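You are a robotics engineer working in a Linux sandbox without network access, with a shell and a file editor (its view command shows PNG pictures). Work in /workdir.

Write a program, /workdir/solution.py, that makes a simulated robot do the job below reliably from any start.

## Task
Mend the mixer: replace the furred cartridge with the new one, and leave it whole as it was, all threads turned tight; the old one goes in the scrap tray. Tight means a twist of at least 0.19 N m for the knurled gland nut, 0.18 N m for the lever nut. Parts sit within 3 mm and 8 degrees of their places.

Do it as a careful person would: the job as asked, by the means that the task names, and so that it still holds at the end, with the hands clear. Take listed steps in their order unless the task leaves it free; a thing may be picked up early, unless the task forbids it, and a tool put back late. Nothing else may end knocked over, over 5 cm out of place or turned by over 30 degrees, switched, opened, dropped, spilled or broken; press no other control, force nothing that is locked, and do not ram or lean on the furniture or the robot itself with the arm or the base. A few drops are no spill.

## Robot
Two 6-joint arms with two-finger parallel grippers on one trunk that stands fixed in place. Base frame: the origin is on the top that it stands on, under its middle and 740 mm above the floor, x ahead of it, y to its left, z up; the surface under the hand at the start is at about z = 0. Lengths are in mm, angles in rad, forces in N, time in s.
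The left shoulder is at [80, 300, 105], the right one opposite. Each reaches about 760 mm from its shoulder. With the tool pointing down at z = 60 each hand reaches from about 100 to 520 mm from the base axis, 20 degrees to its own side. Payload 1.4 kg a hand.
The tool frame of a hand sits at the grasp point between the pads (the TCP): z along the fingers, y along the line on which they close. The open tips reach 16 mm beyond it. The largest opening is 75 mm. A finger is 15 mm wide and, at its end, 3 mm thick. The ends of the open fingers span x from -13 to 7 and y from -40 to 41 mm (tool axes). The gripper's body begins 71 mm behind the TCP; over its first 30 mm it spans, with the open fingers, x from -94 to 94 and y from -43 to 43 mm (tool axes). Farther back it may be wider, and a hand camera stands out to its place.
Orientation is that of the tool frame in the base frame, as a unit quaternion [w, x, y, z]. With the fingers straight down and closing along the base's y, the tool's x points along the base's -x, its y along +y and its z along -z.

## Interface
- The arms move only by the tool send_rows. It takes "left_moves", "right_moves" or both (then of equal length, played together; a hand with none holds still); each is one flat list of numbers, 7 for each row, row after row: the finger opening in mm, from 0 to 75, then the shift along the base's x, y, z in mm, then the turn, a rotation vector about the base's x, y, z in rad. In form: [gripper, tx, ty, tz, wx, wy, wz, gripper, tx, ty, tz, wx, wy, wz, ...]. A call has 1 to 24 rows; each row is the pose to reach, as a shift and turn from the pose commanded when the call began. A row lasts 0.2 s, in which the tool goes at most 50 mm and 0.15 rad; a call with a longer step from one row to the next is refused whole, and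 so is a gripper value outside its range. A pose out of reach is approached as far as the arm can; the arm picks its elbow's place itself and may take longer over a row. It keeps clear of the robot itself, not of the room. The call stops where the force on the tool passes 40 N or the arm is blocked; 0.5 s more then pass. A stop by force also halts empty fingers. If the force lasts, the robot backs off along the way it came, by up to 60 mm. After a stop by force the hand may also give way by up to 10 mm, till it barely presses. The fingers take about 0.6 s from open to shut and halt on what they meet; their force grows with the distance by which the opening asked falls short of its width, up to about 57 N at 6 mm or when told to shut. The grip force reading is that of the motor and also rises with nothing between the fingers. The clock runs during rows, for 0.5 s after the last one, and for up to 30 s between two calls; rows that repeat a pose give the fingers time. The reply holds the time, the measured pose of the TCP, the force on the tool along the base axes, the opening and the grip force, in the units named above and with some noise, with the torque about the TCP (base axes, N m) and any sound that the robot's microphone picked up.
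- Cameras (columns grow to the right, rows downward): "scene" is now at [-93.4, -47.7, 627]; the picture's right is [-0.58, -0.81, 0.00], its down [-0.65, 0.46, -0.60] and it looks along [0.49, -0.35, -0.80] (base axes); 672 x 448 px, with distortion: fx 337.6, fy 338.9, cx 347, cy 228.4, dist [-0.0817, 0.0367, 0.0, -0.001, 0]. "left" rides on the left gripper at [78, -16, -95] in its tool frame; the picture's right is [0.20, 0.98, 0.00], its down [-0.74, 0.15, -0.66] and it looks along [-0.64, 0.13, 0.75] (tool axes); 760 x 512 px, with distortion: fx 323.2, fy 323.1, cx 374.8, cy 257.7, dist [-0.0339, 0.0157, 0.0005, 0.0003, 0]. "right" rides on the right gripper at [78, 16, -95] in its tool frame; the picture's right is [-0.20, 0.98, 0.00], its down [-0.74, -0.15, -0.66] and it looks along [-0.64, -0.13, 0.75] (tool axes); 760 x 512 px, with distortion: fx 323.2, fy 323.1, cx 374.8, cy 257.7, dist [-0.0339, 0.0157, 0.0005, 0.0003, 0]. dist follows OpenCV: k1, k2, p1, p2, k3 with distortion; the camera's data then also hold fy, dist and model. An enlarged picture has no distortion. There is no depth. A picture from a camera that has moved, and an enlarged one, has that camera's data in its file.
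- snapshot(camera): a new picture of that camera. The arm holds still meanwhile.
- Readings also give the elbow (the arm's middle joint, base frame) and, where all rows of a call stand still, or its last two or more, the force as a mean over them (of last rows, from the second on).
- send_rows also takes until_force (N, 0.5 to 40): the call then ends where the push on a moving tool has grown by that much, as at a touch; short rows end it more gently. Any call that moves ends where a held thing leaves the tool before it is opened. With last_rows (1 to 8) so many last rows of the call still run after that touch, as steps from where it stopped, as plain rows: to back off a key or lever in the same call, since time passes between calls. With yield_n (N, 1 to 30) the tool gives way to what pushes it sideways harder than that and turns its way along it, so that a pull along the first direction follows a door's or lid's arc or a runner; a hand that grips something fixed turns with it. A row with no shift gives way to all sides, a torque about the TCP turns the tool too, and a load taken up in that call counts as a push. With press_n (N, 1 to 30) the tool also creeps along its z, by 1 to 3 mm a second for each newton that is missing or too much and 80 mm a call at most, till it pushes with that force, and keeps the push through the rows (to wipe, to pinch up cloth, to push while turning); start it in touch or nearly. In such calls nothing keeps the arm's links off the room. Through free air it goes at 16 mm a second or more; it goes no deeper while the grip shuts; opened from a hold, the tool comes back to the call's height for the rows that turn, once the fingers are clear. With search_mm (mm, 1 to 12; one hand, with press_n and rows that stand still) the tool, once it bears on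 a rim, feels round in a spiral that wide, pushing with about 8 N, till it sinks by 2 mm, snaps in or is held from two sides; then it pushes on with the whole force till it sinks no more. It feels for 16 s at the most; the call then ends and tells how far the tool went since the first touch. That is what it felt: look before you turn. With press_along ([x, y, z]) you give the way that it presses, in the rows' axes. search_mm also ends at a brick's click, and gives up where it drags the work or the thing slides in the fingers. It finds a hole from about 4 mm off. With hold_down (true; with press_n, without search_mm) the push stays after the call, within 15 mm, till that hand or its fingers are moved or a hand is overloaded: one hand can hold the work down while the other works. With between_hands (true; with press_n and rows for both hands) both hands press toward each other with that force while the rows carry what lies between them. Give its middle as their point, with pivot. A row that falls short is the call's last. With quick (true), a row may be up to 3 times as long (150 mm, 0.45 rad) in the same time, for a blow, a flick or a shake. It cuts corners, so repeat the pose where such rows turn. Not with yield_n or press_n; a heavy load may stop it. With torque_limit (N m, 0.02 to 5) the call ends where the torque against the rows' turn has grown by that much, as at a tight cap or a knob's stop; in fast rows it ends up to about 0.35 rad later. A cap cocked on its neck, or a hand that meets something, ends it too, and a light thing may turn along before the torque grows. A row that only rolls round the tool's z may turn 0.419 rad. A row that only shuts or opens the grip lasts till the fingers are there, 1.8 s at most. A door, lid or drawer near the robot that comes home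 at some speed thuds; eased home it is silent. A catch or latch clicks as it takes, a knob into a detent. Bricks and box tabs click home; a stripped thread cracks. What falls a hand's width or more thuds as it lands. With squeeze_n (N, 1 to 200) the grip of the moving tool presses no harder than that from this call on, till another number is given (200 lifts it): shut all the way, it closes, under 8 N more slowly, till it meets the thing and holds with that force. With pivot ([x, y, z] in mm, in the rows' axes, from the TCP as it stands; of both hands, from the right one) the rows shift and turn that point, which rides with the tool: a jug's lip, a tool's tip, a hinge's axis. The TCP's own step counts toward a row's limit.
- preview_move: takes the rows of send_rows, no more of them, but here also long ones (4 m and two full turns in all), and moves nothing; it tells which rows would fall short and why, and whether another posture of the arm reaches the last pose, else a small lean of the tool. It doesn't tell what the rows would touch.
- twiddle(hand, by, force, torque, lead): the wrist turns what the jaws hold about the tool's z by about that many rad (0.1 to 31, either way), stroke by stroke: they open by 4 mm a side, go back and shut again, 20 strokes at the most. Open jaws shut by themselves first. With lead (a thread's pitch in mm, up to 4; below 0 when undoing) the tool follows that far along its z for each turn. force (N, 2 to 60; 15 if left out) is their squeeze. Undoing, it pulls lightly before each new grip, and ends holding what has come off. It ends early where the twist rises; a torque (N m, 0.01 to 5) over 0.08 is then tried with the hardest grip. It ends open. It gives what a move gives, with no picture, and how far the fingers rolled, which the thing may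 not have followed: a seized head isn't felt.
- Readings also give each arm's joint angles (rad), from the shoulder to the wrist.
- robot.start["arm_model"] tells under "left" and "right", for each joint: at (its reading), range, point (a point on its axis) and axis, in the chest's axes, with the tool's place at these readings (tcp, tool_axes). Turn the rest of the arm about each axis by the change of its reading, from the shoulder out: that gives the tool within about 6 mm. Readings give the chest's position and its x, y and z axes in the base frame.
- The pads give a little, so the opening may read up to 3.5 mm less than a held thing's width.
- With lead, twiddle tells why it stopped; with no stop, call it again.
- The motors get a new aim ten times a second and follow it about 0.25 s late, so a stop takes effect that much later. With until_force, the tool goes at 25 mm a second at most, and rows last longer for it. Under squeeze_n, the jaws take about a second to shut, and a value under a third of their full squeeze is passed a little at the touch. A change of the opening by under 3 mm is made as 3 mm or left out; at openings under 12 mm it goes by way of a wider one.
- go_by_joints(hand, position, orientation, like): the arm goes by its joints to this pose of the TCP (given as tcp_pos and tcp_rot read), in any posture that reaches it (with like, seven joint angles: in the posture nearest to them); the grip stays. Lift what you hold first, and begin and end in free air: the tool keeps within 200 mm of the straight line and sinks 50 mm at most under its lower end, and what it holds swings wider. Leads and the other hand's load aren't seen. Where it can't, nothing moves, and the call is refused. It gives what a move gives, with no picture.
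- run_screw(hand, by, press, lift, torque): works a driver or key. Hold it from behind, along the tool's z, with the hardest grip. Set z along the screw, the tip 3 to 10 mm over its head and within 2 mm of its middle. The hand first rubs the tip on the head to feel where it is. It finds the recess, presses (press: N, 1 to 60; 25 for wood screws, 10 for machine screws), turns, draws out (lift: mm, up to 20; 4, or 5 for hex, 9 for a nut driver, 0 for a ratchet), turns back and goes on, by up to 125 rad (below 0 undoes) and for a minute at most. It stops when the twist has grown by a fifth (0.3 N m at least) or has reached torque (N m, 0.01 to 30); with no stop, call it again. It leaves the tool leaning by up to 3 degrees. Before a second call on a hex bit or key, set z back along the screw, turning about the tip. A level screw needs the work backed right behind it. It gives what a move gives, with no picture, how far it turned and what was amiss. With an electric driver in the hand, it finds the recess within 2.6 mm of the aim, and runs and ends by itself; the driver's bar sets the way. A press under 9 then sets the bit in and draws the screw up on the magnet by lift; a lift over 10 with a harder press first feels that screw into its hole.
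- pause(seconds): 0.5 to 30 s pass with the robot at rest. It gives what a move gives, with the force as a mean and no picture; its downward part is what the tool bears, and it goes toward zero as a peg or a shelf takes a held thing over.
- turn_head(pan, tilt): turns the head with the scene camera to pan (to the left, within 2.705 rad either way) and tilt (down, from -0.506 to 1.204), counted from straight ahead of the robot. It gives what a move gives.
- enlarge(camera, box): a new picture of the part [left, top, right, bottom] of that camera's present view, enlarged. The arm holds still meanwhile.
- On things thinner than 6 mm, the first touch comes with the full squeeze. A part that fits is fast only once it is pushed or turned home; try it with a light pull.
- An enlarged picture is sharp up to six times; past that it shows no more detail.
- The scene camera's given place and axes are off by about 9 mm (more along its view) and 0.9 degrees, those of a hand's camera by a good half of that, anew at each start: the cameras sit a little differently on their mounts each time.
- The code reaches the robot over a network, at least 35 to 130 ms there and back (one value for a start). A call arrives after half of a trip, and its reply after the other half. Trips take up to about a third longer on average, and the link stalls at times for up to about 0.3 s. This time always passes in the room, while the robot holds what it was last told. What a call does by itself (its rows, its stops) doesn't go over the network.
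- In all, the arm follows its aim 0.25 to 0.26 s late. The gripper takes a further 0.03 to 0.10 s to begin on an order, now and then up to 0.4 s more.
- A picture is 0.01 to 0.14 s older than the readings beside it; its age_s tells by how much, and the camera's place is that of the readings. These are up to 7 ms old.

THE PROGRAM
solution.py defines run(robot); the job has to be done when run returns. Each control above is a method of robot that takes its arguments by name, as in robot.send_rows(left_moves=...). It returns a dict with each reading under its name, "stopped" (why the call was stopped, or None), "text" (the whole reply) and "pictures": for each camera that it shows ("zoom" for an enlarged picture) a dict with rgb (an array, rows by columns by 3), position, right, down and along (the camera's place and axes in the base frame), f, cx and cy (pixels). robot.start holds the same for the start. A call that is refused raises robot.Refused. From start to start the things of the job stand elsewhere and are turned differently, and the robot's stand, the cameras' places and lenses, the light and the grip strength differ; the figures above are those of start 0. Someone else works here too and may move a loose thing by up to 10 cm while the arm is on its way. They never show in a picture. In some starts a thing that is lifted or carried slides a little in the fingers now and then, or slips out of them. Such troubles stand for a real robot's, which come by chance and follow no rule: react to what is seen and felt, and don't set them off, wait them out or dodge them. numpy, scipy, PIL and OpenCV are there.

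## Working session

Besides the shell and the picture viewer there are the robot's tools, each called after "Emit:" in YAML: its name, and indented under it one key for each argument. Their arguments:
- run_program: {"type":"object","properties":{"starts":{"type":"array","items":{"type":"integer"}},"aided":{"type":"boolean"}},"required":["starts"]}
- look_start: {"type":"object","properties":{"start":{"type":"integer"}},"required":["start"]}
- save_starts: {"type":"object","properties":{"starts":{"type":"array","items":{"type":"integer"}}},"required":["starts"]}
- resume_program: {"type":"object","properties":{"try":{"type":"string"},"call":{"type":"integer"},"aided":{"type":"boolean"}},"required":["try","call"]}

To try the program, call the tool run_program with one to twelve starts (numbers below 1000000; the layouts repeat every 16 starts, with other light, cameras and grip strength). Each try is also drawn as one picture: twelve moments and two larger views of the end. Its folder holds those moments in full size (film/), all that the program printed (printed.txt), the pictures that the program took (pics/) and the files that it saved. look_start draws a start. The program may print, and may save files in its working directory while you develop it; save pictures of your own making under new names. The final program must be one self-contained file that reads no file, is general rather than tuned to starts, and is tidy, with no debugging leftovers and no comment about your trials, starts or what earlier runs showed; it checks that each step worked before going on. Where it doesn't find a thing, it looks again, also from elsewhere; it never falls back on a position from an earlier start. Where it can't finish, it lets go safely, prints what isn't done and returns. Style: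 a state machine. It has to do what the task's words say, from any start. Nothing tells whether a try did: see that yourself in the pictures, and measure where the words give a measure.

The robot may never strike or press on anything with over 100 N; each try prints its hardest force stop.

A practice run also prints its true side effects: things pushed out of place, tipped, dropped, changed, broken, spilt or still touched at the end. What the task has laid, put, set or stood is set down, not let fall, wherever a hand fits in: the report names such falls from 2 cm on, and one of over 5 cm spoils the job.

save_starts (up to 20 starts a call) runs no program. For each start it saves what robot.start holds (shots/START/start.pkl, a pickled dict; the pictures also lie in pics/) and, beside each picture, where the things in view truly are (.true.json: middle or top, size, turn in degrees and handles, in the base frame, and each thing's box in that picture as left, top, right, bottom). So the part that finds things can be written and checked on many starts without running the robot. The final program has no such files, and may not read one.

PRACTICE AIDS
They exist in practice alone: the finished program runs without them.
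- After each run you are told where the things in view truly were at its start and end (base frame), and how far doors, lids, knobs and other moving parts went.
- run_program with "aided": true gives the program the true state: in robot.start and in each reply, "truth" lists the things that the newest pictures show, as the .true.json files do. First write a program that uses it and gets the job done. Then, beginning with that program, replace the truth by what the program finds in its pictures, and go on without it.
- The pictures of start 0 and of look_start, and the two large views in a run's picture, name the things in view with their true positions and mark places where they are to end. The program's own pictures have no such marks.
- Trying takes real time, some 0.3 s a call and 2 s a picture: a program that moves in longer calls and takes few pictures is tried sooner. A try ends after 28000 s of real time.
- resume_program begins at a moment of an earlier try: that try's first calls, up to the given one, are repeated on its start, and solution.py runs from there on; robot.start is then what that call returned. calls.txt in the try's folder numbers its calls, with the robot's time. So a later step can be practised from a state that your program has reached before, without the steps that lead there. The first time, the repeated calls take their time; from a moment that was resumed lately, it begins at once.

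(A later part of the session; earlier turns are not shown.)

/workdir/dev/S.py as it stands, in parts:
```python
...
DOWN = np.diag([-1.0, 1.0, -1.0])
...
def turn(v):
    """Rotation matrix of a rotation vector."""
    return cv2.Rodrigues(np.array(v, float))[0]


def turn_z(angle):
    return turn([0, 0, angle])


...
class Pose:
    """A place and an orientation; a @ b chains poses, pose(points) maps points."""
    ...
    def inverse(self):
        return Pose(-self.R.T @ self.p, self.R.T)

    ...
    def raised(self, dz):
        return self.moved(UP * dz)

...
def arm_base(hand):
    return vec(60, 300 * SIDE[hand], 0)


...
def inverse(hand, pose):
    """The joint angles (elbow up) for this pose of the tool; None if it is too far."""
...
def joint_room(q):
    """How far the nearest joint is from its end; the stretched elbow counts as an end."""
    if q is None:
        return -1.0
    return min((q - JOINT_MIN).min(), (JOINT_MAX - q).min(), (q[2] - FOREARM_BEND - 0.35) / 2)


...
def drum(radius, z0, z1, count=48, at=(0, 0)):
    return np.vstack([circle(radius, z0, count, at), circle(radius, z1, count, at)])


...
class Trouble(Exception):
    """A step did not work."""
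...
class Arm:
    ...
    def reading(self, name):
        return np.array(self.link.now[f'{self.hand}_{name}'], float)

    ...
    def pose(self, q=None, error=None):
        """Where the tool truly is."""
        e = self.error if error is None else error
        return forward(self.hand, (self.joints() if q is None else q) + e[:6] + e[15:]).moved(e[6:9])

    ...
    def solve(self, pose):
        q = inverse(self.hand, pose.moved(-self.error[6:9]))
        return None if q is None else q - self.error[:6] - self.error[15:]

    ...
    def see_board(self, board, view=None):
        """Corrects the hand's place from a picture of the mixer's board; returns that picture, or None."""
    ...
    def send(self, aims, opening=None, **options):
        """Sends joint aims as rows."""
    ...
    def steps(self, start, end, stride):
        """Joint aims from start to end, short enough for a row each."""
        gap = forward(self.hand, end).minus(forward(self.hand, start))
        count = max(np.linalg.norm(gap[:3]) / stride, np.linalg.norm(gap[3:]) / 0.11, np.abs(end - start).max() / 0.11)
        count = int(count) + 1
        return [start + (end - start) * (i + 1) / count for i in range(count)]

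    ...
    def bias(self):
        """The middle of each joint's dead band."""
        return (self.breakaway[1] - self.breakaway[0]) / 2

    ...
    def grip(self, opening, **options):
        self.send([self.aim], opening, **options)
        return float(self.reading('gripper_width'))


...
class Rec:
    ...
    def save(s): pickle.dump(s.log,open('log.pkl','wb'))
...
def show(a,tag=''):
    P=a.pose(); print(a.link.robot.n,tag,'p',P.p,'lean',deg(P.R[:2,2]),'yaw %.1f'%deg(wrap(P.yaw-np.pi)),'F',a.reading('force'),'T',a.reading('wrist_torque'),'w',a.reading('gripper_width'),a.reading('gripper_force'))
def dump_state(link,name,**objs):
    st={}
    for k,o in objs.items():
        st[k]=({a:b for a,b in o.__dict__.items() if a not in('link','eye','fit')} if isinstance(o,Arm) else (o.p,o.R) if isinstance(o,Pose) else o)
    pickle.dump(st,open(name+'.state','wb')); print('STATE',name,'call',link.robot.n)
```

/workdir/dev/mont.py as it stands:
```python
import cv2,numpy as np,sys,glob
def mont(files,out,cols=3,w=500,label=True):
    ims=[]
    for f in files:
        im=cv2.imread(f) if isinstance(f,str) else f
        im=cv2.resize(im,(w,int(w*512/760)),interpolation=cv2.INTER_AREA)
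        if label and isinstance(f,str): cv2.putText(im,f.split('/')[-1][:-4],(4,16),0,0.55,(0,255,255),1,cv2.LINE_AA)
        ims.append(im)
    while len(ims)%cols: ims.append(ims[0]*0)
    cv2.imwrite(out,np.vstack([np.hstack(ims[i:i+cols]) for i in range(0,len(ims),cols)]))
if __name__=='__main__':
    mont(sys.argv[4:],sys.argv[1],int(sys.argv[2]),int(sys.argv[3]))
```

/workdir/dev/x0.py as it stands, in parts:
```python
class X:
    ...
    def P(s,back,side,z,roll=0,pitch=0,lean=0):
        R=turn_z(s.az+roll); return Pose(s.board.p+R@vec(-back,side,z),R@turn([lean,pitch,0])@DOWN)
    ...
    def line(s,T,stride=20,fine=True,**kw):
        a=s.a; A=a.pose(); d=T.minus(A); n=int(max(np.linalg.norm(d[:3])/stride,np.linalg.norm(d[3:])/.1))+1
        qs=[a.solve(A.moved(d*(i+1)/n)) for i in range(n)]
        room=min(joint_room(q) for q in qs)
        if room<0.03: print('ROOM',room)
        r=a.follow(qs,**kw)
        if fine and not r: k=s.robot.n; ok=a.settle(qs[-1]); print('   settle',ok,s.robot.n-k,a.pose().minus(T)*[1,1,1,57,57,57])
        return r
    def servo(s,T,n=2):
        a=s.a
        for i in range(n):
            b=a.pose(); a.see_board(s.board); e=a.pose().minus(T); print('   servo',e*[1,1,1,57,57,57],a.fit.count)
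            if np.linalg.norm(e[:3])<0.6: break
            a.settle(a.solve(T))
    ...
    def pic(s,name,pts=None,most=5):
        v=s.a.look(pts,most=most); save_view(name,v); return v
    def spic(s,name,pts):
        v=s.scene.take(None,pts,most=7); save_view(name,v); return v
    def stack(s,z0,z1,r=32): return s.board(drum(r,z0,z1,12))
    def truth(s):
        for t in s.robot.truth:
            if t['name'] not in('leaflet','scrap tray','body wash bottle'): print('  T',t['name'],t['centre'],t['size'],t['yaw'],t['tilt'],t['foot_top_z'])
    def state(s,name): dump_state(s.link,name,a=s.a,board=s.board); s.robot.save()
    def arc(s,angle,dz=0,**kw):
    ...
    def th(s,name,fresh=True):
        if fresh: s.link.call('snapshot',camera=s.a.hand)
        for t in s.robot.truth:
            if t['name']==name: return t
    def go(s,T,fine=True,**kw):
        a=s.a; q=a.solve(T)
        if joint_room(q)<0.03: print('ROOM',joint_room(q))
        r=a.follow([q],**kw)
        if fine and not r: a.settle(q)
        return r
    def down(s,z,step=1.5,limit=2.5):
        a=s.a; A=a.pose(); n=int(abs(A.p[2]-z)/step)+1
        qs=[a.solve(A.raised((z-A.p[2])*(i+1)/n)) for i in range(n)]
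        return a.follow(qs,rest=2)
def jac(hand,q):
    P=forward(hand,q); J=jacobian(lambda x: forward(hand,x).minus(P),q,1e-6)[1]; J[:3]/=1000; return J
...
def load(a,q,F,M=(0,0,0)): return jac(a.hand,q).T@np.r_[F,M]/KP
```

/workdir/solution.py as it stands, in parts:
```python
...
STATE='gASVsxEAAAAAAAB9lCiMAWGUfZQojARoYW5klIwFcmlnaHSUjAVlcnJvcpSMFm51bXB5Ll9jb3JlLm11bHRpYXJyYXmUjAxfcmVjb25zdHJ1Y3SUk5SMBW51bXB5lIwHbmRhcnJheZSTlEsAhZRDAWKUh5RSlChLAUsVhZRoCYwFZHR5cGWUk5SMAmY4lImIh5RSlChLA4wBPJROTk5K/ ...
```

```bash
cd /workdir && python3 - <<'EOF'
import re
s=open('dev/x0.py').read()
s=s.replace("def jac(hand,q):",'''    def pull(s,rise,name=None,step=3,most=36):
        a=s.a; P0=a.pose(); f=0
        while True:
            z=a.pose().p[2]; f+=step; q=a.solve(P0.raised(z-P0.p[2]+1.5)); q=q+load(a,q,[0,0,f])+a.bias()
            a.send(a.steps(a.aim,q,20)+[q]); show(a,'f%d'%f)
            if a.pose().p[2]>z+2.5 or f>most: break
        while True:
            z=a.pose().p[2]
            if z>P0.p[2]+rise: break
            f=max(-a.reading('force')[2]-1,0); q=a.solve(P0.raised(z-P0.p[2]+8)); q=q+load(a,q,[0,0,f])+a.bias()
            a.send(a.steps(a.aim,q,20)+[q]); show(a,'f%.1f'%f)
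            if a.pose().p[2]<z+1: f+=3; s.k+=1
            if s.k>6: raise Trouble('stuck')
        if name: print(s.th(name))
def jac(hand,q):''')
s=s.replace("def state(s,name): dump_state(s.link,name,a=s.a,board=s.board); s.robot.save()","def state(s,name): dump_state(s.link,name,a=s.a,board=s.board); s.robot.save(); print('   resume at',s.robot.n+BASE+3*(BASE>0))")
s=s.replace("if room<0.03: print('ROOM',room)","if room<0.01: raise Trouble('ROOM %f'%room)")
s=s.replace("if joint_room(q)<0.03: print('ROOM',joint_room(q))","if joint_room(q)<0.01: raise Trouble('ROOM %f'%joint_room(q))")
open('dev/x0.py','w').write(s)
EOF
cat > dev/build.sh <<'EOF'
#!/bin/sh
# usage: [STATE=file BASE=n] build.sh files...
cd /workdir; cat src/[a-y]_*.py dev/harness.py > dev/S.py; cat dev/S.py "$@" > solution.py
if [ -n "$STATE" ]; then echo "STATE='$(base64 -w0 $STATE)'" >> solution.py; else echo "STATE=None" >> solution.py; fi
echo "BASE=${BASE:-0}" >> solution.py
EOF
cat > dev/e8.py <<'EOF'
def run(robot):
    x=X(robot,STATE); a=x.a
    x.pull(28,'mixer lever'); x.pic('l2',x.stack(95,150,25))
    x.go(x.T(300,0,148,0.8,-.1),fine=False)
    x.go(x.T(330,60,120,np.pi/2),fine=False); x.line(x.T(330,60,30,np.pi/2)); x.down(17); show(a,'set'); a.grip(50); print(x.th('mixer lever'))
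    x.line(a.pose().raised(60),fine=False); x.pic('l4',np.array([330,32,0])+drum(55,0,20,8))
    x.go(x.T(330,30,160,np.pi/2,-.2),fine=False); x.spic('l5',x.stack(40,125))
    x.go(x.P(0,0,170,0,-.3),fine=False,rest=2); a.grip(75); a.see_board(x.board)
    x.pic('v0',x.stack(80,125,30)); x.state('s6'); x.truth()
    T=x.P(0,0,98,0,-.4); x.go(T.raised(40),fine=False); x.line(T); x.servo(T); x.pic('v1',x.stack(60,125,30)); a.grip(0,squeeze_n=30); show(a,'sleeve'); x.state('s7')
    x.pull(88,'chrome sleeve'); x.pic('v2',x.stack(40,190,30)); x.spic('v3',x.stack(30,190)); x.state('s8'); x.truth()
EOF
STATE=runs/012_start0/s5.state BASE=233 dev/build.sh dev/x0.py dev/e8.py
```

```text
(no output)
```

Emit:
resume_program:
  try: "012_start0"
  call: 233
  aided: true

```text
start 0: the program crashed; ended at 340 s after 13 calls; force stops 0; side effects: mx lever is still touched; picture: runs/015_start0/film.png
truly, at the start (base frame, mm): new cartridge middle [136.0, -95.0, 45.0], turned -165.0 degrees; chrome sleeve middle [250.0, -80.0, 69.0], turned -90.0 degrees; mixer lever middle [222.0, -80.0, 108.0], turned -90.0 degrees; lever nut middle [250.0, -80.0, 124.0], turned -90.0 degrees; scrap tray top [318.0, -307.0, 4.0], turned 112.0 degrees; scrap tray middle [318.0, -307.0, 13.0], turned 112.0 degrees; leaflet middle [544.0, -32.0, 133.0], turned -84.0 degrees
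truly, at the end (base frame, mm): new cartridge middle [136.0, -95.0, 45.0], turned -165.0 degrees; chrome sleeve middle [250.0, -80.0, 69.0], turned -90.0 degrees; mixer lever middle [282.0, -22.0, 135.0], turned -44.0 degrees; lever nut middle [372.0, -151.0, 8.0], turned -108.0 degrees; furred cartridge middle [250.0, -80.0, 79.0], turned -89.0 degrees; leaflet middle [544.0, -32.0, 133.0], turned -84.0 degrees; scrap tray middle [318.0, -307.0, 13.0], turned 112.0 degrees
1 f3 p [249.11 -80.51 119.32] lean [-0.33 -0.19] yaw 0.1 F [-0.6 -0.8 -4.4] T [ 0.04 -0.06 -0.01] w 29.8 28.4
2 f6 p [248.91 -81.07 119.65] lean [-0.43 -0.15] yaw 0.0 F [-1.  -1.3 -5.3] T [-0.01 -0.08  0.  ] w 29.8 28.4
3 f9 p [248.59 -80.78 120.21] lean [-0.43 -0.15] yaw 0.1 F [ -0.3  -0.5 -10. ] T [-0.03 -0.05  0.02] w 29.8 28.5
4 f12 p [248.8  -80.96 120.56] lean [-0.43 -0.11] yaw -0.0 F [  1.6  -0.7 -10.5] T [ 0.01 -0.16  0.  ] w 29.8 28.3
5 f15 p [248.06 -80.33 123.75] lean [-0.62  0.03] yaw 0.1 F [  0.3   0.2 -11.8] T [ 0.   -0.13  0.01] w 29.8 29.0
6 f10.8 p [245.19 -79.38 141.46] lean [-0.6  1.6] yaw 0.0 F [ 0.3 -0.3 -2.5] T [-0.03 -0.08  0.01] w 29.8 28.2
7 f1.5 p [246.92 -80.2  152.37] lean [-0.37  1.27] yaw -0.1 F [-2.6 -2.8 -3.2] T [0.05 0.   0.  ] w 29.8 28.3
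{'name': 'mixer lever', 'centre': [218.0, -80.0, 142.0], 'size': [30.0, 87.0, 17.0], 'yaw': -89.0, 'tilt': 2, 'foot_top_z': [133.0, 151.0]}
Traceback (most recent call last):
  File "solution.py", line 726, in run
    x.go(x.T(330,60,120,np.pi/2),fine=False); x.line(x.T(330,60,30,np.pi/2)); x.down(17); show(a,'set'); a.grip(50); print(x.th('mixer lever'))
    ~~~~^^^^^^^^^^^^^^^^^^^^^^^^^^^^^^^^^^^^
  File "solution.py", line 695, in go
    if joint_room(q)<0.01: raise Trouble('ROOM %f'%joint_room(q))
                           ^^^^^^^^^^^^^^^^^^^^^^^^^^^^^^^^^^^^^^
<run_path>.Trouble: ROOM -1.000000
```

```bash
cd /workdir; cut -c1-200 runs/015_start0/printed.txt | head -40;  python3 dev/mont.py /tmp/m.png 3 620 runs/015_start0/{l4,l5,v0,v1,v2,v3}.png
```

```text
1 f3 p [249.11 -80.51 119.32] lean [-0.33 -0.19] yaw 0.1 F [-0.6 -0.8 -4.4] T [ 0.04 -0.06 -0.01] w 29.8 28.4
2 f6 p [248.91 -81.07 119.65] lean [-0.43 -0.15] yaw 0.0 F [-1.  -1.3 -5.3] T [-0.01 -0.08  0.  ] w 29.8 28.4
3 f9 p [248.59 -80.78 120.21] lean [-0.43 -0.15] yaw 0.1 F [ -0.3  -0.5 -10. ] T [-0.03 -0.05  0.02] w 29.8 28.5
4 f12 p [248.8  -80.96 120.56] lean [-0.43 -0.11] yaw -0.0 F [  1.6  -0.7 -10.5] T [ 0.01 -0.16  0.  ] w 29.8 28.3
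5 f15 p [248.06 -80.33 123.75] lean [-0.62  0.03] yaw 0.1 F [  0.3   0.2 -11.8] T [ 0.   -0.13  0.01] w 29.8 29.0
6 f10.8 p [245.19 -79.38 141.46] lean [-0.6  1.6] yaw 0.0 F [ 0.3 -0.3 -2.5] T [-0.03 -0.08  0.01] w 29.8 28.2
7 f1.5 p [246.92 -80.2  152.37] lean [-0.37  1.27] yaw -0.1 F [-2.6 -2.8 -3.2] T [0.05 0.   0.  ] w 29.8 28.3
{'name': 'mixer lever', 'centre': [218.0, -80.0, 142.0], 'size': [30.0, 87.0, 17.0], 'yaw': -89.0, 'tilt': 2, 'foot_top_z': [133.0, 151.0]}
Traceback (most recent call last):
  File "solution.py", line 726, in run
    x.go(x.T(330,60,120,np.pi/2),fine=False); x.line(x.T(330,60,30,np.pi/2)); x.down(17); show(a,'set'); a.grip(50); print(x.th('mixer lever'))
    ~~~~^^^^^^^^^^^^^^^^^^^^^^^^^^^^^^^^^^^^
  File "solution.py", line 695, in go
    if joint_room(q)<0.01: raise Trouble('ROOM %f'%joint_room(q))
                           ^^^^^^^^^^^^^^^^^^^^^^^^^^^^^^^^^^^^^^
<run_path>.Trouble: ROOM -1.000000[ WARN:0@0.006] global loadsave.cpp:275 findDecoder imread_('runs/015_start0/l4.png'): can't open/read file: check file path/integrity
Traceback (most recent call last):
  File "/workdir/dev/mont.py", line 12, in <module>
    mont(sys.argv[4:],sys.argv[1],int(sys.argv[2]),int(sys.argv[3]))
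    ~~~~^^^^^^^^^^^^^^^^^^^^^^^^^^^^^^^^^^^^^^^^^^^^^^^^^^^^^^^^^^^^
  File "/workdir/dev/mont.py", line 6, in mont
    im=cv2.resize(im,(w,int(w*512/760)),interpolation=cv2.INTER_AREA)
cv2.error: OpenCV(4.12.0) /io/opencv/modules/imgproc/src/resize.cpp:4208: error: (-215:Assertion failed) !ssize.empty() in function 'resize'
```

View /tmp/m.png

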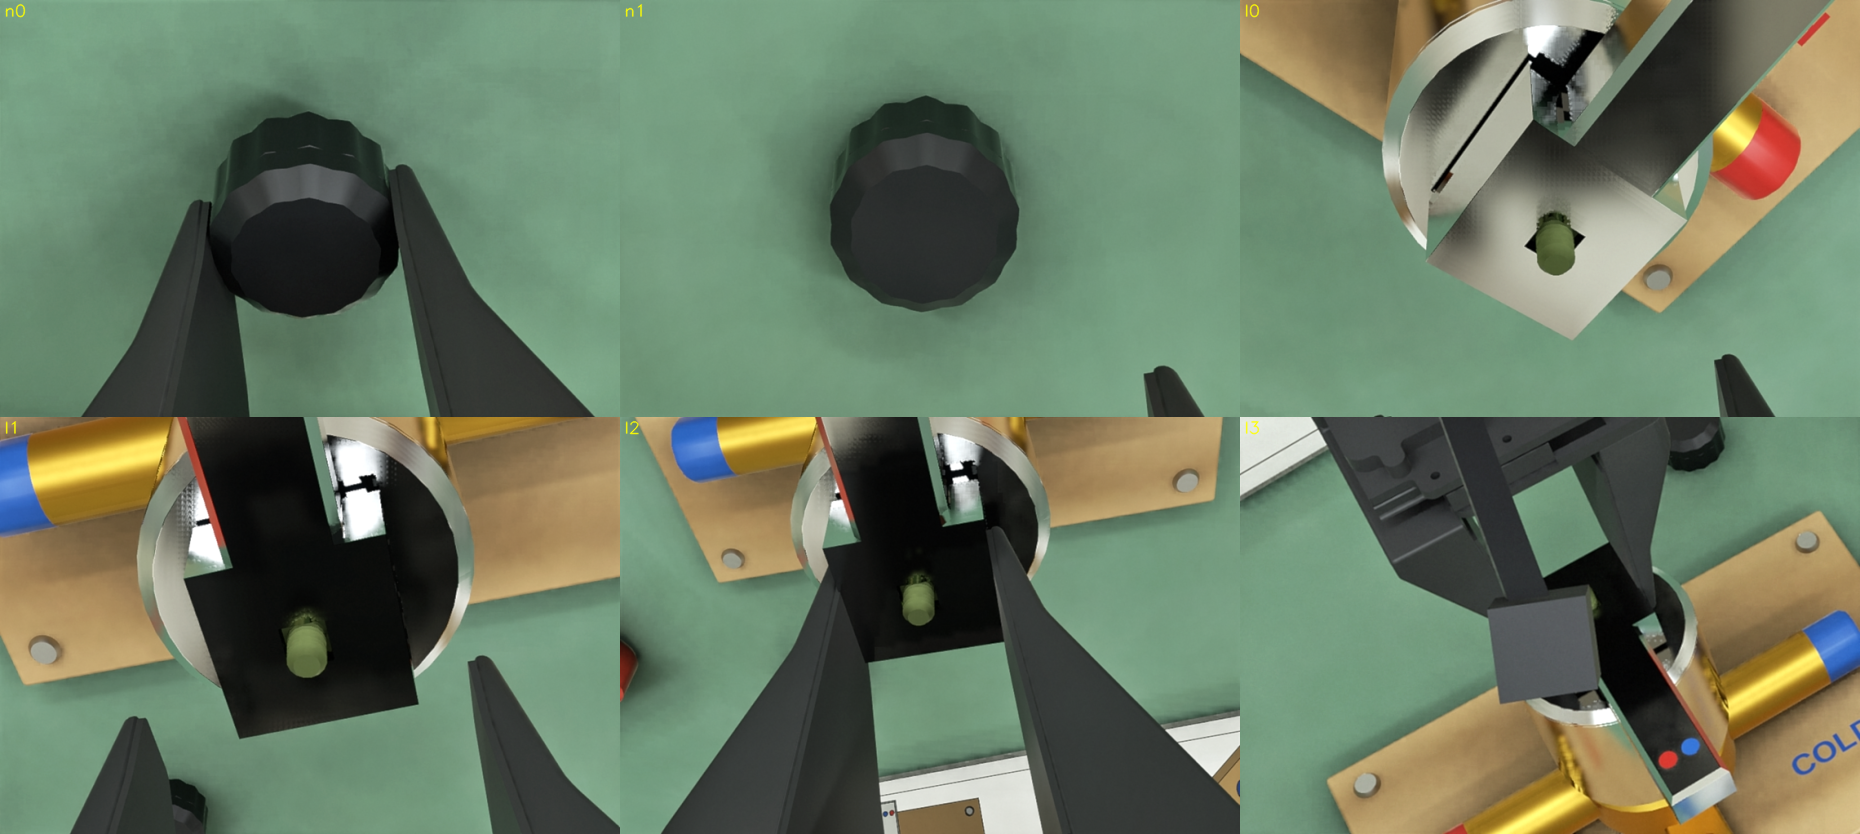

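```bash
cd /workdir && cat > dev/e8.py <<'EOF'
def run(robot):
    x=X(robot,STATE); a=x.a
    x.pull(28,'mixer lever'); x.pic('l2',x.stack(95,150,25))
    x.go(x.T(440,-215,130,0.4),fine=False); x.line(x.T(440,-215,30,0.4)); x.down(17); show(a,'set'); a.grip(50); print(x.th('mixer lever'))
    x.line(a.pose().raised(60),fine=False); x.pic('l4',np.array([415,-225,0])+drum(55,0,20,8))
    x.go(x.T(400,-215,170,0.4,-.3),fine=False); x.spic('l5',x.stack(40,125))
    x.go(x.P(0,0,170,0,-.3),fine=False,rest=2); a.grip(75); a.see_board(x.board)
    x.pic('v0',x.stack(80,125,30)); x.state('s6'); x.truth()
    T=x.P(0,0,98,0,-.4); x.go(T.raised(40),fine=False); x.line(T); x.servo(T); x.pic('v1',x.stack(60,125,30)); a.grip(0,squeeze_n=30); show(a,'sleeve'); x.state('s7')
    x.pull(88,'chrome sleeve'); x.pic('v2',x.stack(40,190,30)); x.spic('v3',x.stack(30,190)); x.state('s8'); x.truth()
EOF
STATE=runs/012_start0/s5.state BASE=233 dev/build.sh dev/x0.py dev/e8.py
```

```text
(no output)
```

Emit:
resume_program:
  try: "012_start0"
  call: 233
  aided: true

```text
start 0: the program crashed; ended at 337 s after 12 calls; force stops 0; side effects: mx lever is still touched; picture: runs/016_start0/film.png
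truly, at the start (base frame, mm): new cartridge middle [136.0, -95.0, 45.0], turned -165.0 degrees; chrome sleeve middle [250.0, -80.0, 69.0], turned -90.0 degrees; mixer lever middle [222.0, -80.0, 108.0], turned -90.0 degrees; lever nut middle [250.0, -80.0, 124.0], turned -90.0 degrees; scrap tray top [318.0, -307.0, 4.0], turned 112.0 degrees; scrap tray middle [318.0, -307.0, 13.0], turned 112.0 degrees; leaflet middle [544.0, -32.0, 133.0], turned -84.0 degrees
truly, at the end (base frame, mm): new cartridge middle [136.0, -95.0, 45.0], turned -165.0 degrees; chrome sleeve middle [250.0, -80.0, 69.0], turned -90.0 degrees; mixer lever middle [218.0, -80.0, 142.0], turned -89.0 degrees; lever nut middle [372.0, -151.0, 8.0], turned -108.0 degrees; furred cartridge middle [250.0, -80.0, 79.0], turned -89.0 degrees; scrap tray top [318.0, -307.0, 4.0], turned 112.0 degrees; scrap tray middle [318.0, -307.0, 13.0], turned 112.0 degrees; leaflet middle [544.0, -32.0, 133.0], turned -84.0 degrees
1 f3 p [249.11 -80.51 119.32] lean [-0.33 -0.19] yaw 0.1 F [-0.6 -0.8 -4.4] T [ 0.04 -0.06 -0.01] w 29.8 28.4
2 f6 p [248.91 -81.07 119.65] lean [-0.43 -0.15] yaw 0.0 F [-1.  -1.3 -5.4] T [-0.01 -0.08  0.  ] w 29.8 28.4
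3 f9 p [248.59 -80.78 120.21] lean [-0.43 -0.15] yaw 0.1 F [ -0.3  -0.6 -10. ] T [-0.03 -0.05  0.02] w 29.8 28.5
4 f12 p [248.8  -81.01 120.56] lean [-0.43 -0.11] yaw -0.0 F [  1.5  -0.7 -10.5] T [ 0.01 -0.16  0.  ] w 29.8 28.3
5 f15 p [248.01 -80.61 123.75] lean [-0.62 -0.05] yaw 0.1 F [  0.3   0.2 -11.8] T [ 0.   -0.13  0.01] w 29.8 29.0
6 f10.8 p [245.19 -79.42 141.46] lean [-0.6  1.6] yaw 0.0 F [ 0.2 -0.3 -2.5] T [-0.02 -0.07  0.01] w 29.8 28.2
7 f1.5 p [247.04 -80.32 152.33] lean [-0.33  1.22] yaw -0.1 F [-2.6 -2.8 -3.2] T [0.05 0.   0.  ] w 29.8 28.3
{'name': 'mixer lever', 'centre': [218.0, -80.0, 142.0], 'size': [30.0, 87.0, 17.0], 'yaw': -89.0, 'tilt': 2, 'foot_top_z': [133.0, 151.0]}
Traceback (most recent call last):
  File "solution.py", line 725, in run
    x.go(x.T(440,-215,130,0.4),fine=False); x.line(x.T(440,-215,30,0.4)); x.down(17); show(a,'set'); a.grip(50); print(x.th('mixer lever'))
    ~~~~^^^^^^^^^^^^^^^^^^^^^^^^^^^^^^^^^^
  File "solution.py", line 695, in go
    if joint_room(q)<0.01: raise Trouble('ROOM %f'%joint_room(q))
                           ^^^^^^^^^^^^^^^^^^^^^^^^^^^^^^^^^^^^^^
<run_path>.Trouble: ROOM -0.016828
```

```bash
cd /workdir; cut -c1-200 runs/016_start0/printed.txt | sed -n 8,32p; rm /tmp/m.png; python3 dev/mont.py /tmp/m.png 3 620 runs/016_start0/{l4,l5,v0,v1,v2,v3}.png
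```

```text
{'name': 'mixer lever', 'centre': [218.0, -80.0, 142.0], 'size': [30.0, 87.0, 17.0], 'yaw': -89.0, 'tilt': 2, 'foot_top_z': [133.0, 151.0]}
Traceback (most recent call last):
  File "solution.py", line 725, in run
    x.go(x.T(440,-215,130,0.4),fine=False); x.line(x.T(440,-215,30,0.4)); x.down(17); show(a,'set'); a.grip(50); print(x.th('mixer lever'))
    ~~~~^^^^^^^^^^^^^^^^^^^^^^^^^^^^^^^^^^
  File "solution.py", line 695, in go
    if joint_room(q)<0.01: raise Trouble('ROOM %f'%joint_room(q))
                           ^^^^^^^^^^^^^^^^^^^^^^^^^^^^^^^^^^^^^^
<run_path>.Trouble: ROOM -0.016828[ WARN:0@0.008] global loadsave.cpp:275 findDecoder imread_('runs/016_start0/l4.png'): can't open/read file: check file path/integrity
Traceback (most recent call last):
  File "/workdir/dev/mont.py", line 12, in <module>
    mont(sys.argv[4:],sys.argv[1],int(sys.argv[2]),int(sys.argv[3]))
    ~~~~^^^^^^^^^^^^^^^^^^^^^^^^^^^^^^^^^^^^^^^^^^^^^^^^^^^^^^^^^^^^
  File "/workdir/dev/mont.py", line 6, in mont
    im=cv2.resize(im,(w,int(w*512/760)),interpolation=cv2.INTER_AREA)
cv2.error: OpenCV(4.12.0) /io/opencv/modules/imgproc/src/resize.cpp:4208: error: (-215:Assertion failed) !ssize.empty() in function 'resize'
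```

View /tmp/m.png

```text
The path /tmp/m.png does not exist. Please provide a valid path.
```

```bash
cd /workdir && cat > dev/an4.py <<'EOF'
import sys; sys.path.insert(0,'dev')
from S import *
h='right'
for pitch in (0,-.15,-.3,-.45,-.6):
  for roll in (0,0.8,1.57,1.95):
    o=[]
    for r in (120,160,200,240,280,320,360,400,440,480,520):
        ok=[z for z in range(10,330,5) if joint_room(inverse(h,Pose(arm_base(h)+[r,0,z],turn([0,pitch,0])@turn_z(roll)@DOWN)))>0.03]
        o.append('%3d-%3d'%(ok[0],ok[-1]) if ok else '   -   ')
    print('%5.2f %4.2f'%(pitch,roll),' '.join(o))
EOF
echo "                120     160     200     240     280     320     360     400     440     480     520"; python3 dev/an4.py
```

```text
                120     160     200     240     280     320     360     400     440     480     520
 0.00 0.00  10-150  10-160  10-170  10-170  10-165  10-150  10-135  10-105  10- 60    -       -   
 0.00 0.80  10-145  10-160  10-170  10-170  10-165  10-155  10-140  10-115  10- 75    -       -   
 0.00 1.57  10-130  10-150  10-160  10-170  10-170  10-165  10-155  10-135  10-105  10- 60    -   
 0.00 1.95  10-120  10-140  10-160  10-165  10-170  10-165  10-160  10-145  10-120  10- 80    -   
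-0.15 0.00  10-170  10-185  10-200  10-205  10-200  10-195  10-180  10-155  10-125  10- 50    -   
-0.15 0.80  10-165  10-185  10-195  10-205  10-205  10-200  10-185  10-165  10-135  10- 80    -   
-0.15 1.57  10-150  10-175  10-195  10-205  10-210  10-210  10-200  10-185  10-165  10-130  10- 60
-0.15 1.95  10-135  10-165  10-190  10-205  10-210  10-210  10-205  10-195  10-175  10-150  10-100
-0.30 0.00  10-190  10-215  10-230  10-235  10-240  10-235  10-225  10-205  10-180  10-125  10- 45
-0.30 0.80  10-185  10-210  10-230  10-240  10-245  10-240  10-230  10-215  10-195  10-145  10- 75
-0.30 1.57  10-165  10-200  10-225  10-240  10-250  10-250  10-245  10-235  10-220  10-195  10-135
-0.30 1.95  10-150  10-195  10-225  10-240  10-250  10-255  10-255  10-245  10-230  10-210  10-165
-0.45 0.00  10-215  10-245  10-265  10-275  10-280  10-275  10-270  10-255  10-225  10-180  10-125
-0.45 0.80  10-210  10-240  10-265  10-275  10-285  10-285  10-275  10-265  10-245  10-200  10-150
-0.45 1.57  10-180  10-230  10-260  10-280  10-290  10-295  10-295  10-285  10-270  10-245  10-200
-0.45 1.95  10-160  10-225  10-260  10-280  10-295  10-305  10-305  10-295  10-285  10-265  10-225
-0.60 0.00  10-250  10-280  10-300  10-315  10-320  10-320  10-315  10-300  10-270  10-235  10-185
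-0.60 0.80  10-230  10-275  10-300  10-315  10-325  10-325  10-320  10-310  10-285  10-250  10-205
-0.60 1.57  10-175  10-265  10-300  10-325  10-325  10-325  10-325  10-325  10-320  10-290  10-250
-0.60 1.95  10-130  10-255  10-300  10-325  10-325  10-325  10-325  10-325  10-325  10-310  10-275
```

```bash
cd /workdir && sed -i 's/x.go(x.T(440,-215,130,0.4),fine=False); x.line/x.go(x.T(400,-215,150,0.4,-.2),fine=False); x.line/' dev/e8.py && STATE=runs/012_start0/s5.state BASE=233 dev/build.sh dev/x0.py dev/e8.py
```

```text
(no output)
```

Emit:
resume_program:
  try: "012_start0"
  call: 233
  aided: true

```text
start 0: the program ran to its end; ended at 403 s after 70 calls; force stops 0; side effects: mx dome is still touched; picture: runs/017_start0/film.png
truly, at the start (base frame, mm): new cartridge middle [136.0, -95.0, 45.0], turned -165.0 degrees; chrome sleeve middle [250.0, -80.0, 69.0], turned -90.0 degrees; mixer lever middle [222.0, -80.0, 108.0], turned -90.0 degrees; lever nut middle [250.0, -80.0, 124.0], turned -90.0 degrees; scrap tray top [318.0, -307.0, 4.0], turned 112.0 degrees; scrap tray middle [318.0, -307.0, 13.0], turned 112.0 degrees; leaflet middle [544.0, -32.0, 133.0], turned -84.0 degrees
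truly, at the end (base frame, mm): new cartridge middle [136.0, -95.0, 45.0], turned -165.0 degrees; scald stop ring middle [250.0, -80.0, 90.0], turned -90.0 degrees; chrome sleeve middle [253.0, -77.0, 157.0], turned -90.0 degrees; mixer lever middle [416.0, -227.0, 8.0], turned -67.0 degrees; knurled gland nut middle [250.0, -80.0, 67.0], turned -90.0 degrees; lever nut middle [372.0, -151.0, 8.0], turned -108.0 degrees; furred cartridge middle [250.0, -80.0, 79.0], turned -89.0 degrees; scrap tray top [318.0, -307.0, 4.0], turned 112.0 degrees; scrap tray middle [318.0, -307.0, 13.0], turned 112.0 degrees; leaflet middle [566.0, -29.0, 133.0], turned -79.0 degrees
w 49.1 F [-1.  -0.7 -1.4] T [ 0.06 -0.02 -0.03] w 56.0 25.8
50 f6 p [251.44 -78.96  99.29] lean [14.92 17.22] yaw 49.1 F [-2.4 -2.3 -3.8] T [ 0.08 -0.04 -0.04] w 56.0 25.8
51 f9 p [251.66 -78.51 100.91] lean [15.18 17.41] yaw 49.2 F [-2.7 -1.9 -4.9] T [ 0.   -0.03  0.01] w 56.0 25.5
52 f12 p [252.38 -79.08 104.16] lean [15.49 17.73] yaw 49.0 F [-3.4 -2.7 -6.2] T [ 0.    0.04 -0.03] w 56.0 25.8
53 f5.2 p [251.17 -79.2  110.21] lean [15.18 17.63] yaw 49.1 F [-2.8 -3.  -4.6] T [ 0.04 -0.07  0.01] w 56.0 26.1
54 f3.6 p [250.6  -78.97 115.41] lean [15.03 17.57] yaw 49.1 F [-1.4 -1.3 -3.5] T [ 0.    0.   -0.02] w 56.0 26.1
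55 f2.5 p [251.26 -79.25 119.76] lean [14.99 17.56] yaw 49.0 F [-2.4 -2.3 -4. ] T [ 0.03 -0.03  0.05] w 56.0 25.7
56 f3.0 p [250.87 -79.05 124.23] lean [14.92 17.46] yaw 49.2 F [-1.8 -1.9 -3. ] T [ 0.02  0.   -0.01] w 56.0 25.6
57 f2.0 p [251.03 -79.35 128.1 ] lean [14.87 17.52] yaw 49.0 F [-1.7 -1.5 -3.6] T [ 0.03 -0.05 -0.01] w 56.0 26.1
58 f2.6 p [250.78 -79.13 133.55] lean [14.89 17.51] yaw 49.2 F [-2.2 -1.4 -3.5] T [ 0.03 -0.02  0.05] w 56.0 25.7
59 f2.5 p [250.84 -79.23 138.29] lean [14.89 17.51] yaw 49.2 F [-1.5 -2.6 -3.1] T [ 0.04 -0.01  0.04] w 56.0 25.8
60 f2.1 p [253.21 -76.87 146.22] lean [15.43 18.15] yaw 49.0 F [-1.5 -1.8 -3. ] T [ 0.03 -0.07 -0.02] w 56.0 25.7
61 f2.0 p [253.74 -76.23 153.83] lean [15.6  18.36] yaw 49.0 F [-2.  -1.7 -3.2] T [ 0.02 -0.04 -0.02] w 56.0 26.0
62 f2.2 p [253.73 -76.23 164.5 ] lean [15.75 18.58] yaw 49.0 F [-1.5 -2.4 -2.9] T [ 0.05 -0.02  0.02] w 56.0 25.6
63 f1.9 p [253.63 -76.99 175.15] lean [15.88 18.68] yaw 49.1 F [-2.9 -1.4 -3.1] T [ 0.02 -0.07  0.01] w 56.0 25.7
64 f2.1 p [253.75 -76.74 186.73] lean [15.97 18.82] yaw 49.1 F [-2.7 -1.7 -5.2] T [ 0.04 -0.03 -0.01] w 56.0 25.8
{'name': 'chrome sleeve', 'centre': [253.0, -77.0, 157.0], 'size': [57.0, 57.0, 58.0], 'yaw': -90.0, 'tilt': 2, 'foot_top_z': [127.0, 188.0]}
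STATE s8 call 67
   resume at 303
  T new cartridge [136.0, -95.0, 45.0] [40.0, 35.0, 89.0] -165.0 0 [0.0, 89.0]
  T scald stop ring [250.0, -80.0, 90.0] [34.0, 34.0, 9.0] -90.0 0 [85.0, 94.0]
  T chrome sleeve [253.0, -77.0, 157.0] [57.0, 57.0, 58.0] -90.0 2 [127.0, 187.0]
  T mixer lever [416.0, -227.0, 8.0] [30.0, 87.0, 17.0] -67.0 3 [-3.0, 19.0]
  T knurled gland nut [250.0, -80.0, 67.0] [50.0, 50.0, 37.0] -90.0 0 [48.0, 85.0]
  T lever nut [372.0, -151.0, 8.0] [26.0, 26.0, 16.0] -108.0 0 [0.0, 16.0]
  T furred cartridge [250.0, -80.0, 79.0] [40.0, 35.0, 89.0] -89.0 0 [34.0, 123.0]
```

```bash
cd /workdir; rm -f /tmp/m.png; python3 dev/mont.py /tmp/m.png 3 620 runs/017_start0/{l4,l5,v0,v1,v2,v3}.png
```

```text
(no output)
```

View /tmp/m.png

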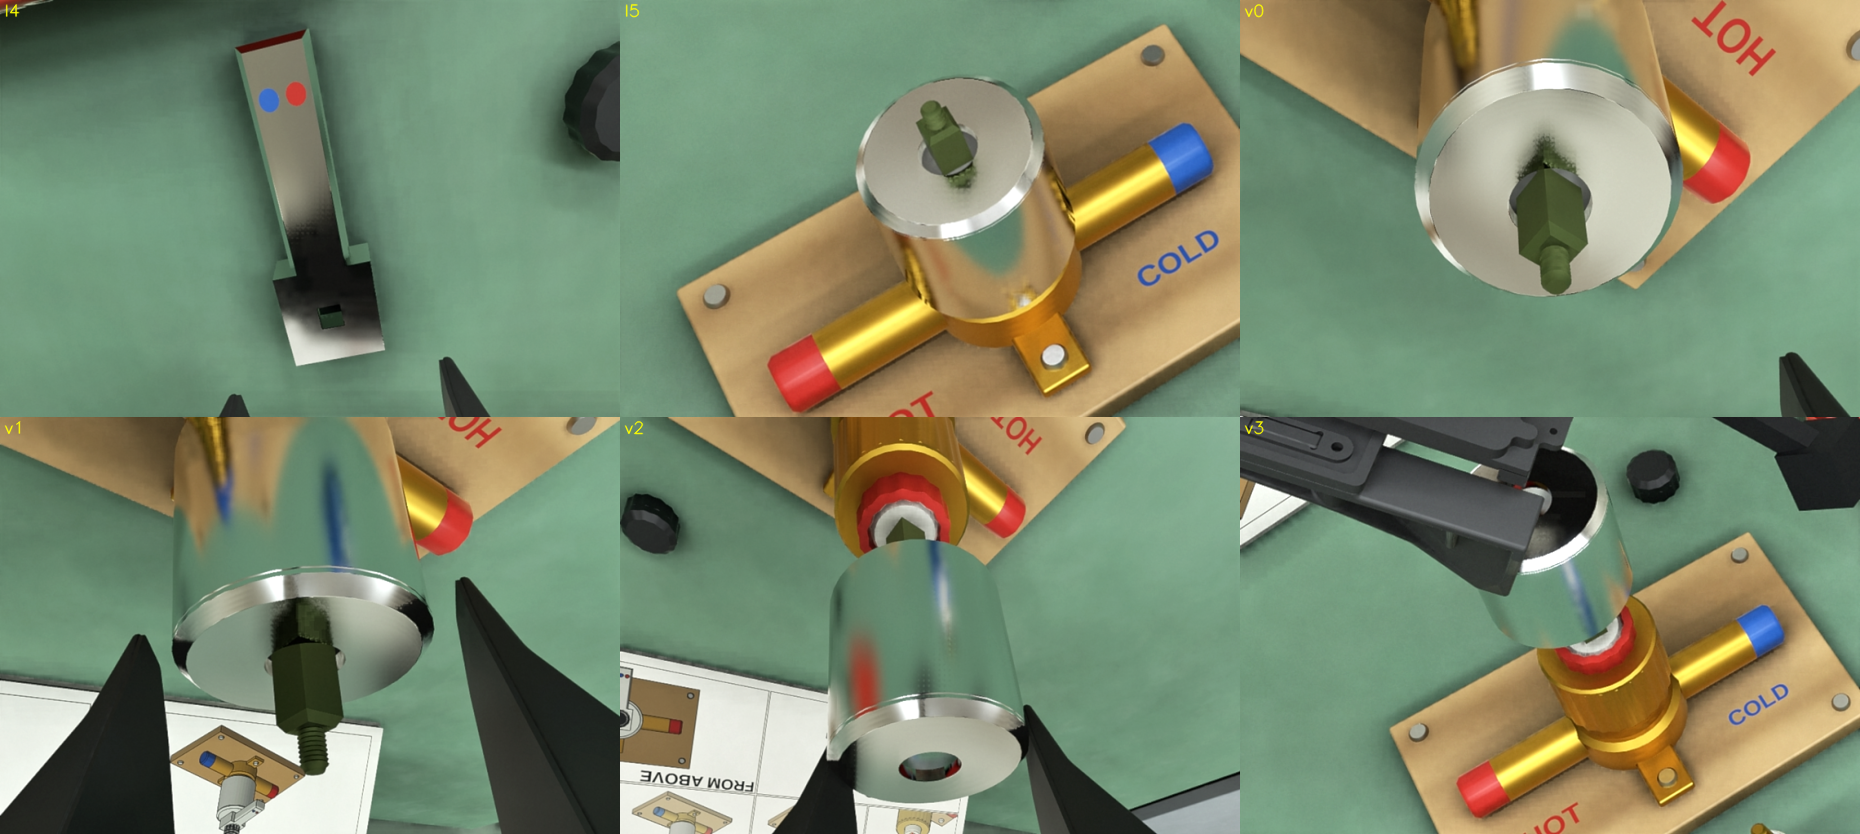

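```bash
cd /workdir && cat > dev/e9.py <<'EOF'
def run(robot):
    x=X(robot,STATE); a=x.a
    R=a.pose().R
    x.go(Pose([365,-60,195],R),fine=False); x.line(Pose([365,-60,70],R)); x.down(56); show(a,'set'); a.grip(75); print(x.th('chrome sleeve'))
    x.line(a.pose().raised(100),fine=False); x.pic('v0',np.array([365,-60,0])+drum(35,0,60,8))
    x.go(x.T(380,-180,170,0.4,-.3),fine=False); x.spic('v1',x.stack(30,125))
    x.go(x.P(0,0,170,0,-.3),fine=False,rest=2); a.see_board(x.board); x.pic('v2',x.stack(40,125,30))
    x.go(x.P(0,0,140,0,0),fine=False,rest=2); a.see_board(x.board); x.pic('v3',x.stack(80,125,20))
    x.go(x.P(-40,0,150,0,0.1),fine=False,rest=2); a.see_board(x.board); x.pic('v4',x.stack(80,125,20))
    T=x.T(250,-80,102.5,0); x.go(T.raised(40),fine=False); x.line(T); x.servo(T); x.pic('v5',x.stack(80,125,20)); x.state('s9'); a.grip(0,squeeze_n=20); show(a,'ring')
    x.pull(45,'scald stop ring'); x.pic('v6',x.stack(70,145,22)); x.state('s10'); x.truth()
EOF
STATE=runs/017_start0/s8.state BASE=303 dev/build.sh dev/x0.py dev/e9.py
```

```text
(no output)
```

Emit:
resume_program:
  try: "017_start0"
  call: 303
  aided: true

```text
start 0: the program crashed; ended at 430 s after 26 calls; force stops 0; side effects: none; picture: runs/018_start0/film.png
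truly, at the start (base frame, mm): new cartridge middle [136.0, -95.0, 45.0], turned -165.0 degrees; chrome sleeve middle [250.0, -80.0, 69.0], turned -90.0 degrees; mixer lever middle [222.0, -80.0, 108.0], turned -90.0 degrees; lever nut middle [250.0, -80.0, 124.0], turned -90.0 degrees; scrap tray top [318.0, -307.0, 4.0], turned 112.0 degrees; scrap tray middle [318.0, -307.0, 13.0], turned 112.0 degrees; leaflet middle [544.0, -32.0, 133.0], turned -84.0 degrees
truly, at the end (base frame, mm): new cartridge middle [136.0, -95.0, 45.0], turned -165.0 degrees; chrome sleeve middle [256.0, -64.0, 102.0], turned -86.0 degrees; mixer lever middle [416.0, -227.0, 8.0], turned -67.0 degrees; knurled gland nut middle [250.0, -80.0, 67.0], turned -90.0 degrees; lever nut middle [372.0, -151.0, 8.0], turned -108.0 degrees; scrap tray top [318.0, -307.0, 4.0], turned 112.0 degrees; scrap tray middle [318.0, -307.0, 13.0], turned 112.0 degrees; leaflet middle [566.0, -29.0, 133.0], turned -79.0 degrees
   settle False 8 [ 1.34  0.82 -5.09  0.31 -0.46  0.11]
11 set p [366.94 -58.07  49.27] lean [16.6  19.36] yaw 49.4 F [-1.   0.7  1.6] T [-0.04  0.09 -0.04] w 0.0 0.1
{'name': 'chrome sleeve', 'centre': [256.0, -64.0, 102.0], 'size': [57.0, 57.0, 58.0], 'yaw': -86.0, 'tilt': 31, 'foot_top_z': [58.0, 146.0]}
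Traceback (most recent call last):
  File "solution.py", line 730, in run
    x.go(x.P(-40,0,150,0,0.1),fine=False,rest=2); a.see_board(x.board); x.pic('v4',x.stack(80,125,20))
    ~~~~^^^^^^^^^^^^^^^^^^^^^^^^^^^^^^^^^^^^^^^^
  File "solution.py", line 695, in go
    if joint_room(q)<0.01: raise Trouble('ROOM %f'%joint_room(q))
                           ^^^^^^^^^^^^^^^^^^^^^^^^^^^^^^^^^^^^^^
<run_path>.Trouble: ROOM -0.084920
```

```bash
cd /workdir; rm -f /tmp/m.png; python3 dev/mont.py /tmp/m.png 3 660 runs/018_start0/{v1,v2,v3,v4,v5,v6}.png
```

```text
[ WARN:0@0.047] global loadsave.cpp:275 findDecoder imread_('runs/018_start0/v4.png'): can't open/read file: check file path/integrity
Traceback (most recent call last):
  File "/workdir/dev/mont.py", line 12, in <module>
    mont(sys.argv[4:],sys.argv[1],int(sys.argv[2]),int(sys.argv[3]))
    ~~~~^^^^^^^^^^^^^^^^^^^^^^^^^^^^^^^^^^^^^^^^^^^^^^^^^^^^^^^^^^^^
  File "/workdir/dev/mont.py", line 6, in mont
    im=cv2.resize(im,(w,int(w*512/760)),interpolation=cv2.INTER_AREA)
cv2.error: OpenCV(4.12.0) /io/opencv/modules/imgproc/src/resize.cpp:4208: error: (-215:Assertion failed) !ssize.empty() in function 'resize'
```

View /tmp/m.png

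```text
The path /tmp/m.png does not exist. Please provide a valid path.
```

```bash
cd /workdir && python3 - <<'EOF'
import pickle
for n,name,kw,r in pickle.load(open('runs/018_start0/log.pkl','rb'))[:4] if __import__('os').path.exists('runs/018_start0/log.pkl') else []:
    print(n,name,r.get('right_tcp_pos'),r.get('right_gripper_width'),r.get('stopped'))
EOF
head -5 runs/018_start0/printed.txt; tail -32 runs/018_start0/calls.txt | head -12; ls runs/018_start0/film; python3 dev/mont.py /tmp/m.png 2 700 runs/018_start0/{v1,v2}.png
```

```text
   settle False 8 [ 1.34  0.82 -5.09  0.31 -0.46  0.11]
11 set p [366.94 -58.07  49.27] lean [16.6  19.36] yaw 49.4 F [-1.   0.7  1.6] T [-0.04  0.09 -0.04] w 0.0 0.1
{'name': 'chrome sleeve', 'centre': [256.0, -64.0, 102.0], 'size': [57.0, 57.0, 58.0], 'yaw': -86.0, 'tilt': 31, 'foot_top_z': [58.0, 146.0]}
Traceback (most recent call last):
298 400.4 s send_rows
299 400.9 s send_rows
300 402.0 s send_rows
301 402.1 s snapshot
302 402.3 s enlarge
303 402.5 s enlarge
304 402.6 s snapshot
305 402.8 s snapshot
306 403.0 s snapshot
307 404.7 s send_rows
308 406.9 s send_rows
309 408.2 s send_rows
00_327s.png
01_345s.png
02_345s.png
03_363s.png
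04_382s.png
05_382s.png
06_402s.png
07_402s.png
08_403s.png
09_425s.png
10_425s.png
11_430s.png
```

View /tmp/m.png

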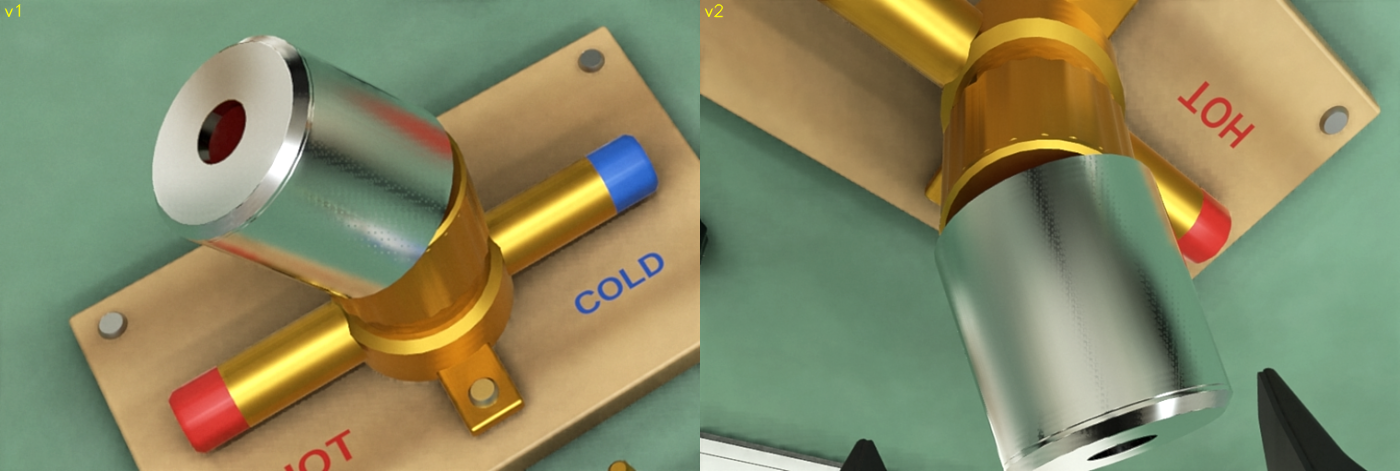

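```bash
cd /workdir && python3 dev/mont.py /tmp/m.png 3 600 runs/018_start0/film/{05,06,07,08,09}*.png runs/017_start0/film/11*.png; python3 - <<'EOF'
import pickle
for n,name,kw,r in pickle.load(open('runs/017_start0/log.pkl','rb'))[-22:]:
    print(n,name,r.get('clock'),r.get('right_tcp_pos'),r.get('right_gripper_width'),r.get('right_gripper_force'),[ (t['centre'],t['tilt']) for t in r.get('truth',[]) if t['name']=='chrome sleeve'])
EOF
```

```text
46 send_rows 383.5 [253.1, -71.6, 104.1] 74.8 0.0 [([250.0, -80.0, 69.0], 0)]
47 enlarge None None None None [([250.0, -80.0, 69.0], 0)]
48 send_rows 385.3 [252.8, -71.2, 104.1] 56.0 25.5 [([250.0, -80.0, 69.0], 0)]
49 send_rows 386.4 [253.7, -70.8, 104.4] 56.0 25.8 [([251.0, -80.0, 70.0], 0)]
50 send_rows 387.5 [254.1, -70.5, 104.9] 56.0 25.8 [([251.0, -80.0, 70.0], 0)]
51 send_rows 388.5 [254.5, -70.3, 106.5] 56.0 25.5 [([251.0, -80.0, 71.0], 0)]
52 send_rows 389.6 [255.2, -70.7, 109.9] 56.0 25.8 [([251.0, -79.0, 74.0], 1)]
53 send_rows 390.8 [253.9, -71.1, 115.7] 56.0 26.1 [([251.0, -80.0, 81.0], 1)]
54 send_rows 391.9 [253.3, -70.9, 120.9] 56.0 26.1 [([250.0, -80.0, 86.0], 1)]
55 send_rows 393.0 [253.7, -71.3, 125.0] 56.0 25.7 [([250.0, -80.0, 90.0], 0)]
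56 send_rows 394.0 [253.5, -71.0, 129.8] 56.0 25.6 [([250.0, -80.0, 95.0], 0)]
57 send_rows 395.1 [253.6, -71.5, 133.5] 56.0 26.1 [([250.0, -80.0, 99.0], 0)]
58 send_rows 396.1 [253.3, -71.2, 139.1] 56.0 25.7 [([250.0, -80.0, 104.0], 0)]
59 send_rows 397.2 [253.5, -71.3, 143.8] 56.0 25.8 [([250.0, -80.0, 109.0], 0)]
60 send_rows 398.3 [255.8, -69.1, 151.8] 56.0 25.7 [([253.0, -77.0, 117.0], 1)]
61 send_rows 399.3 [256.3, -68.5, 159.4] 56.0 26.0 [([254.0, -76.0, 124.0], 2)]
62 send_rows 400.4 [256.2, -68.6, 170.5] 56.0 25.6 [([254.0, -76.0, 136.0], 2)]
63 send_rows 401.4 [255.9, -69.2, 181.1] 56.0 25.7 [([253.0, -76.0, 146.0], 2)]
64 send_rows 402.5 [255.8, -69.1, 192.4] 56.0 25.8 [([253.0, -76.0, 157.0], 2)]
65 snapshot None None None None [([253.0, -77.0, 157.0], 2)]
66 enlarge None None None None [([253.0, -77.0, 157.0], 2)]
67 enlarge None None None None [([253.0, -77.0, 157.0], 2)]
```

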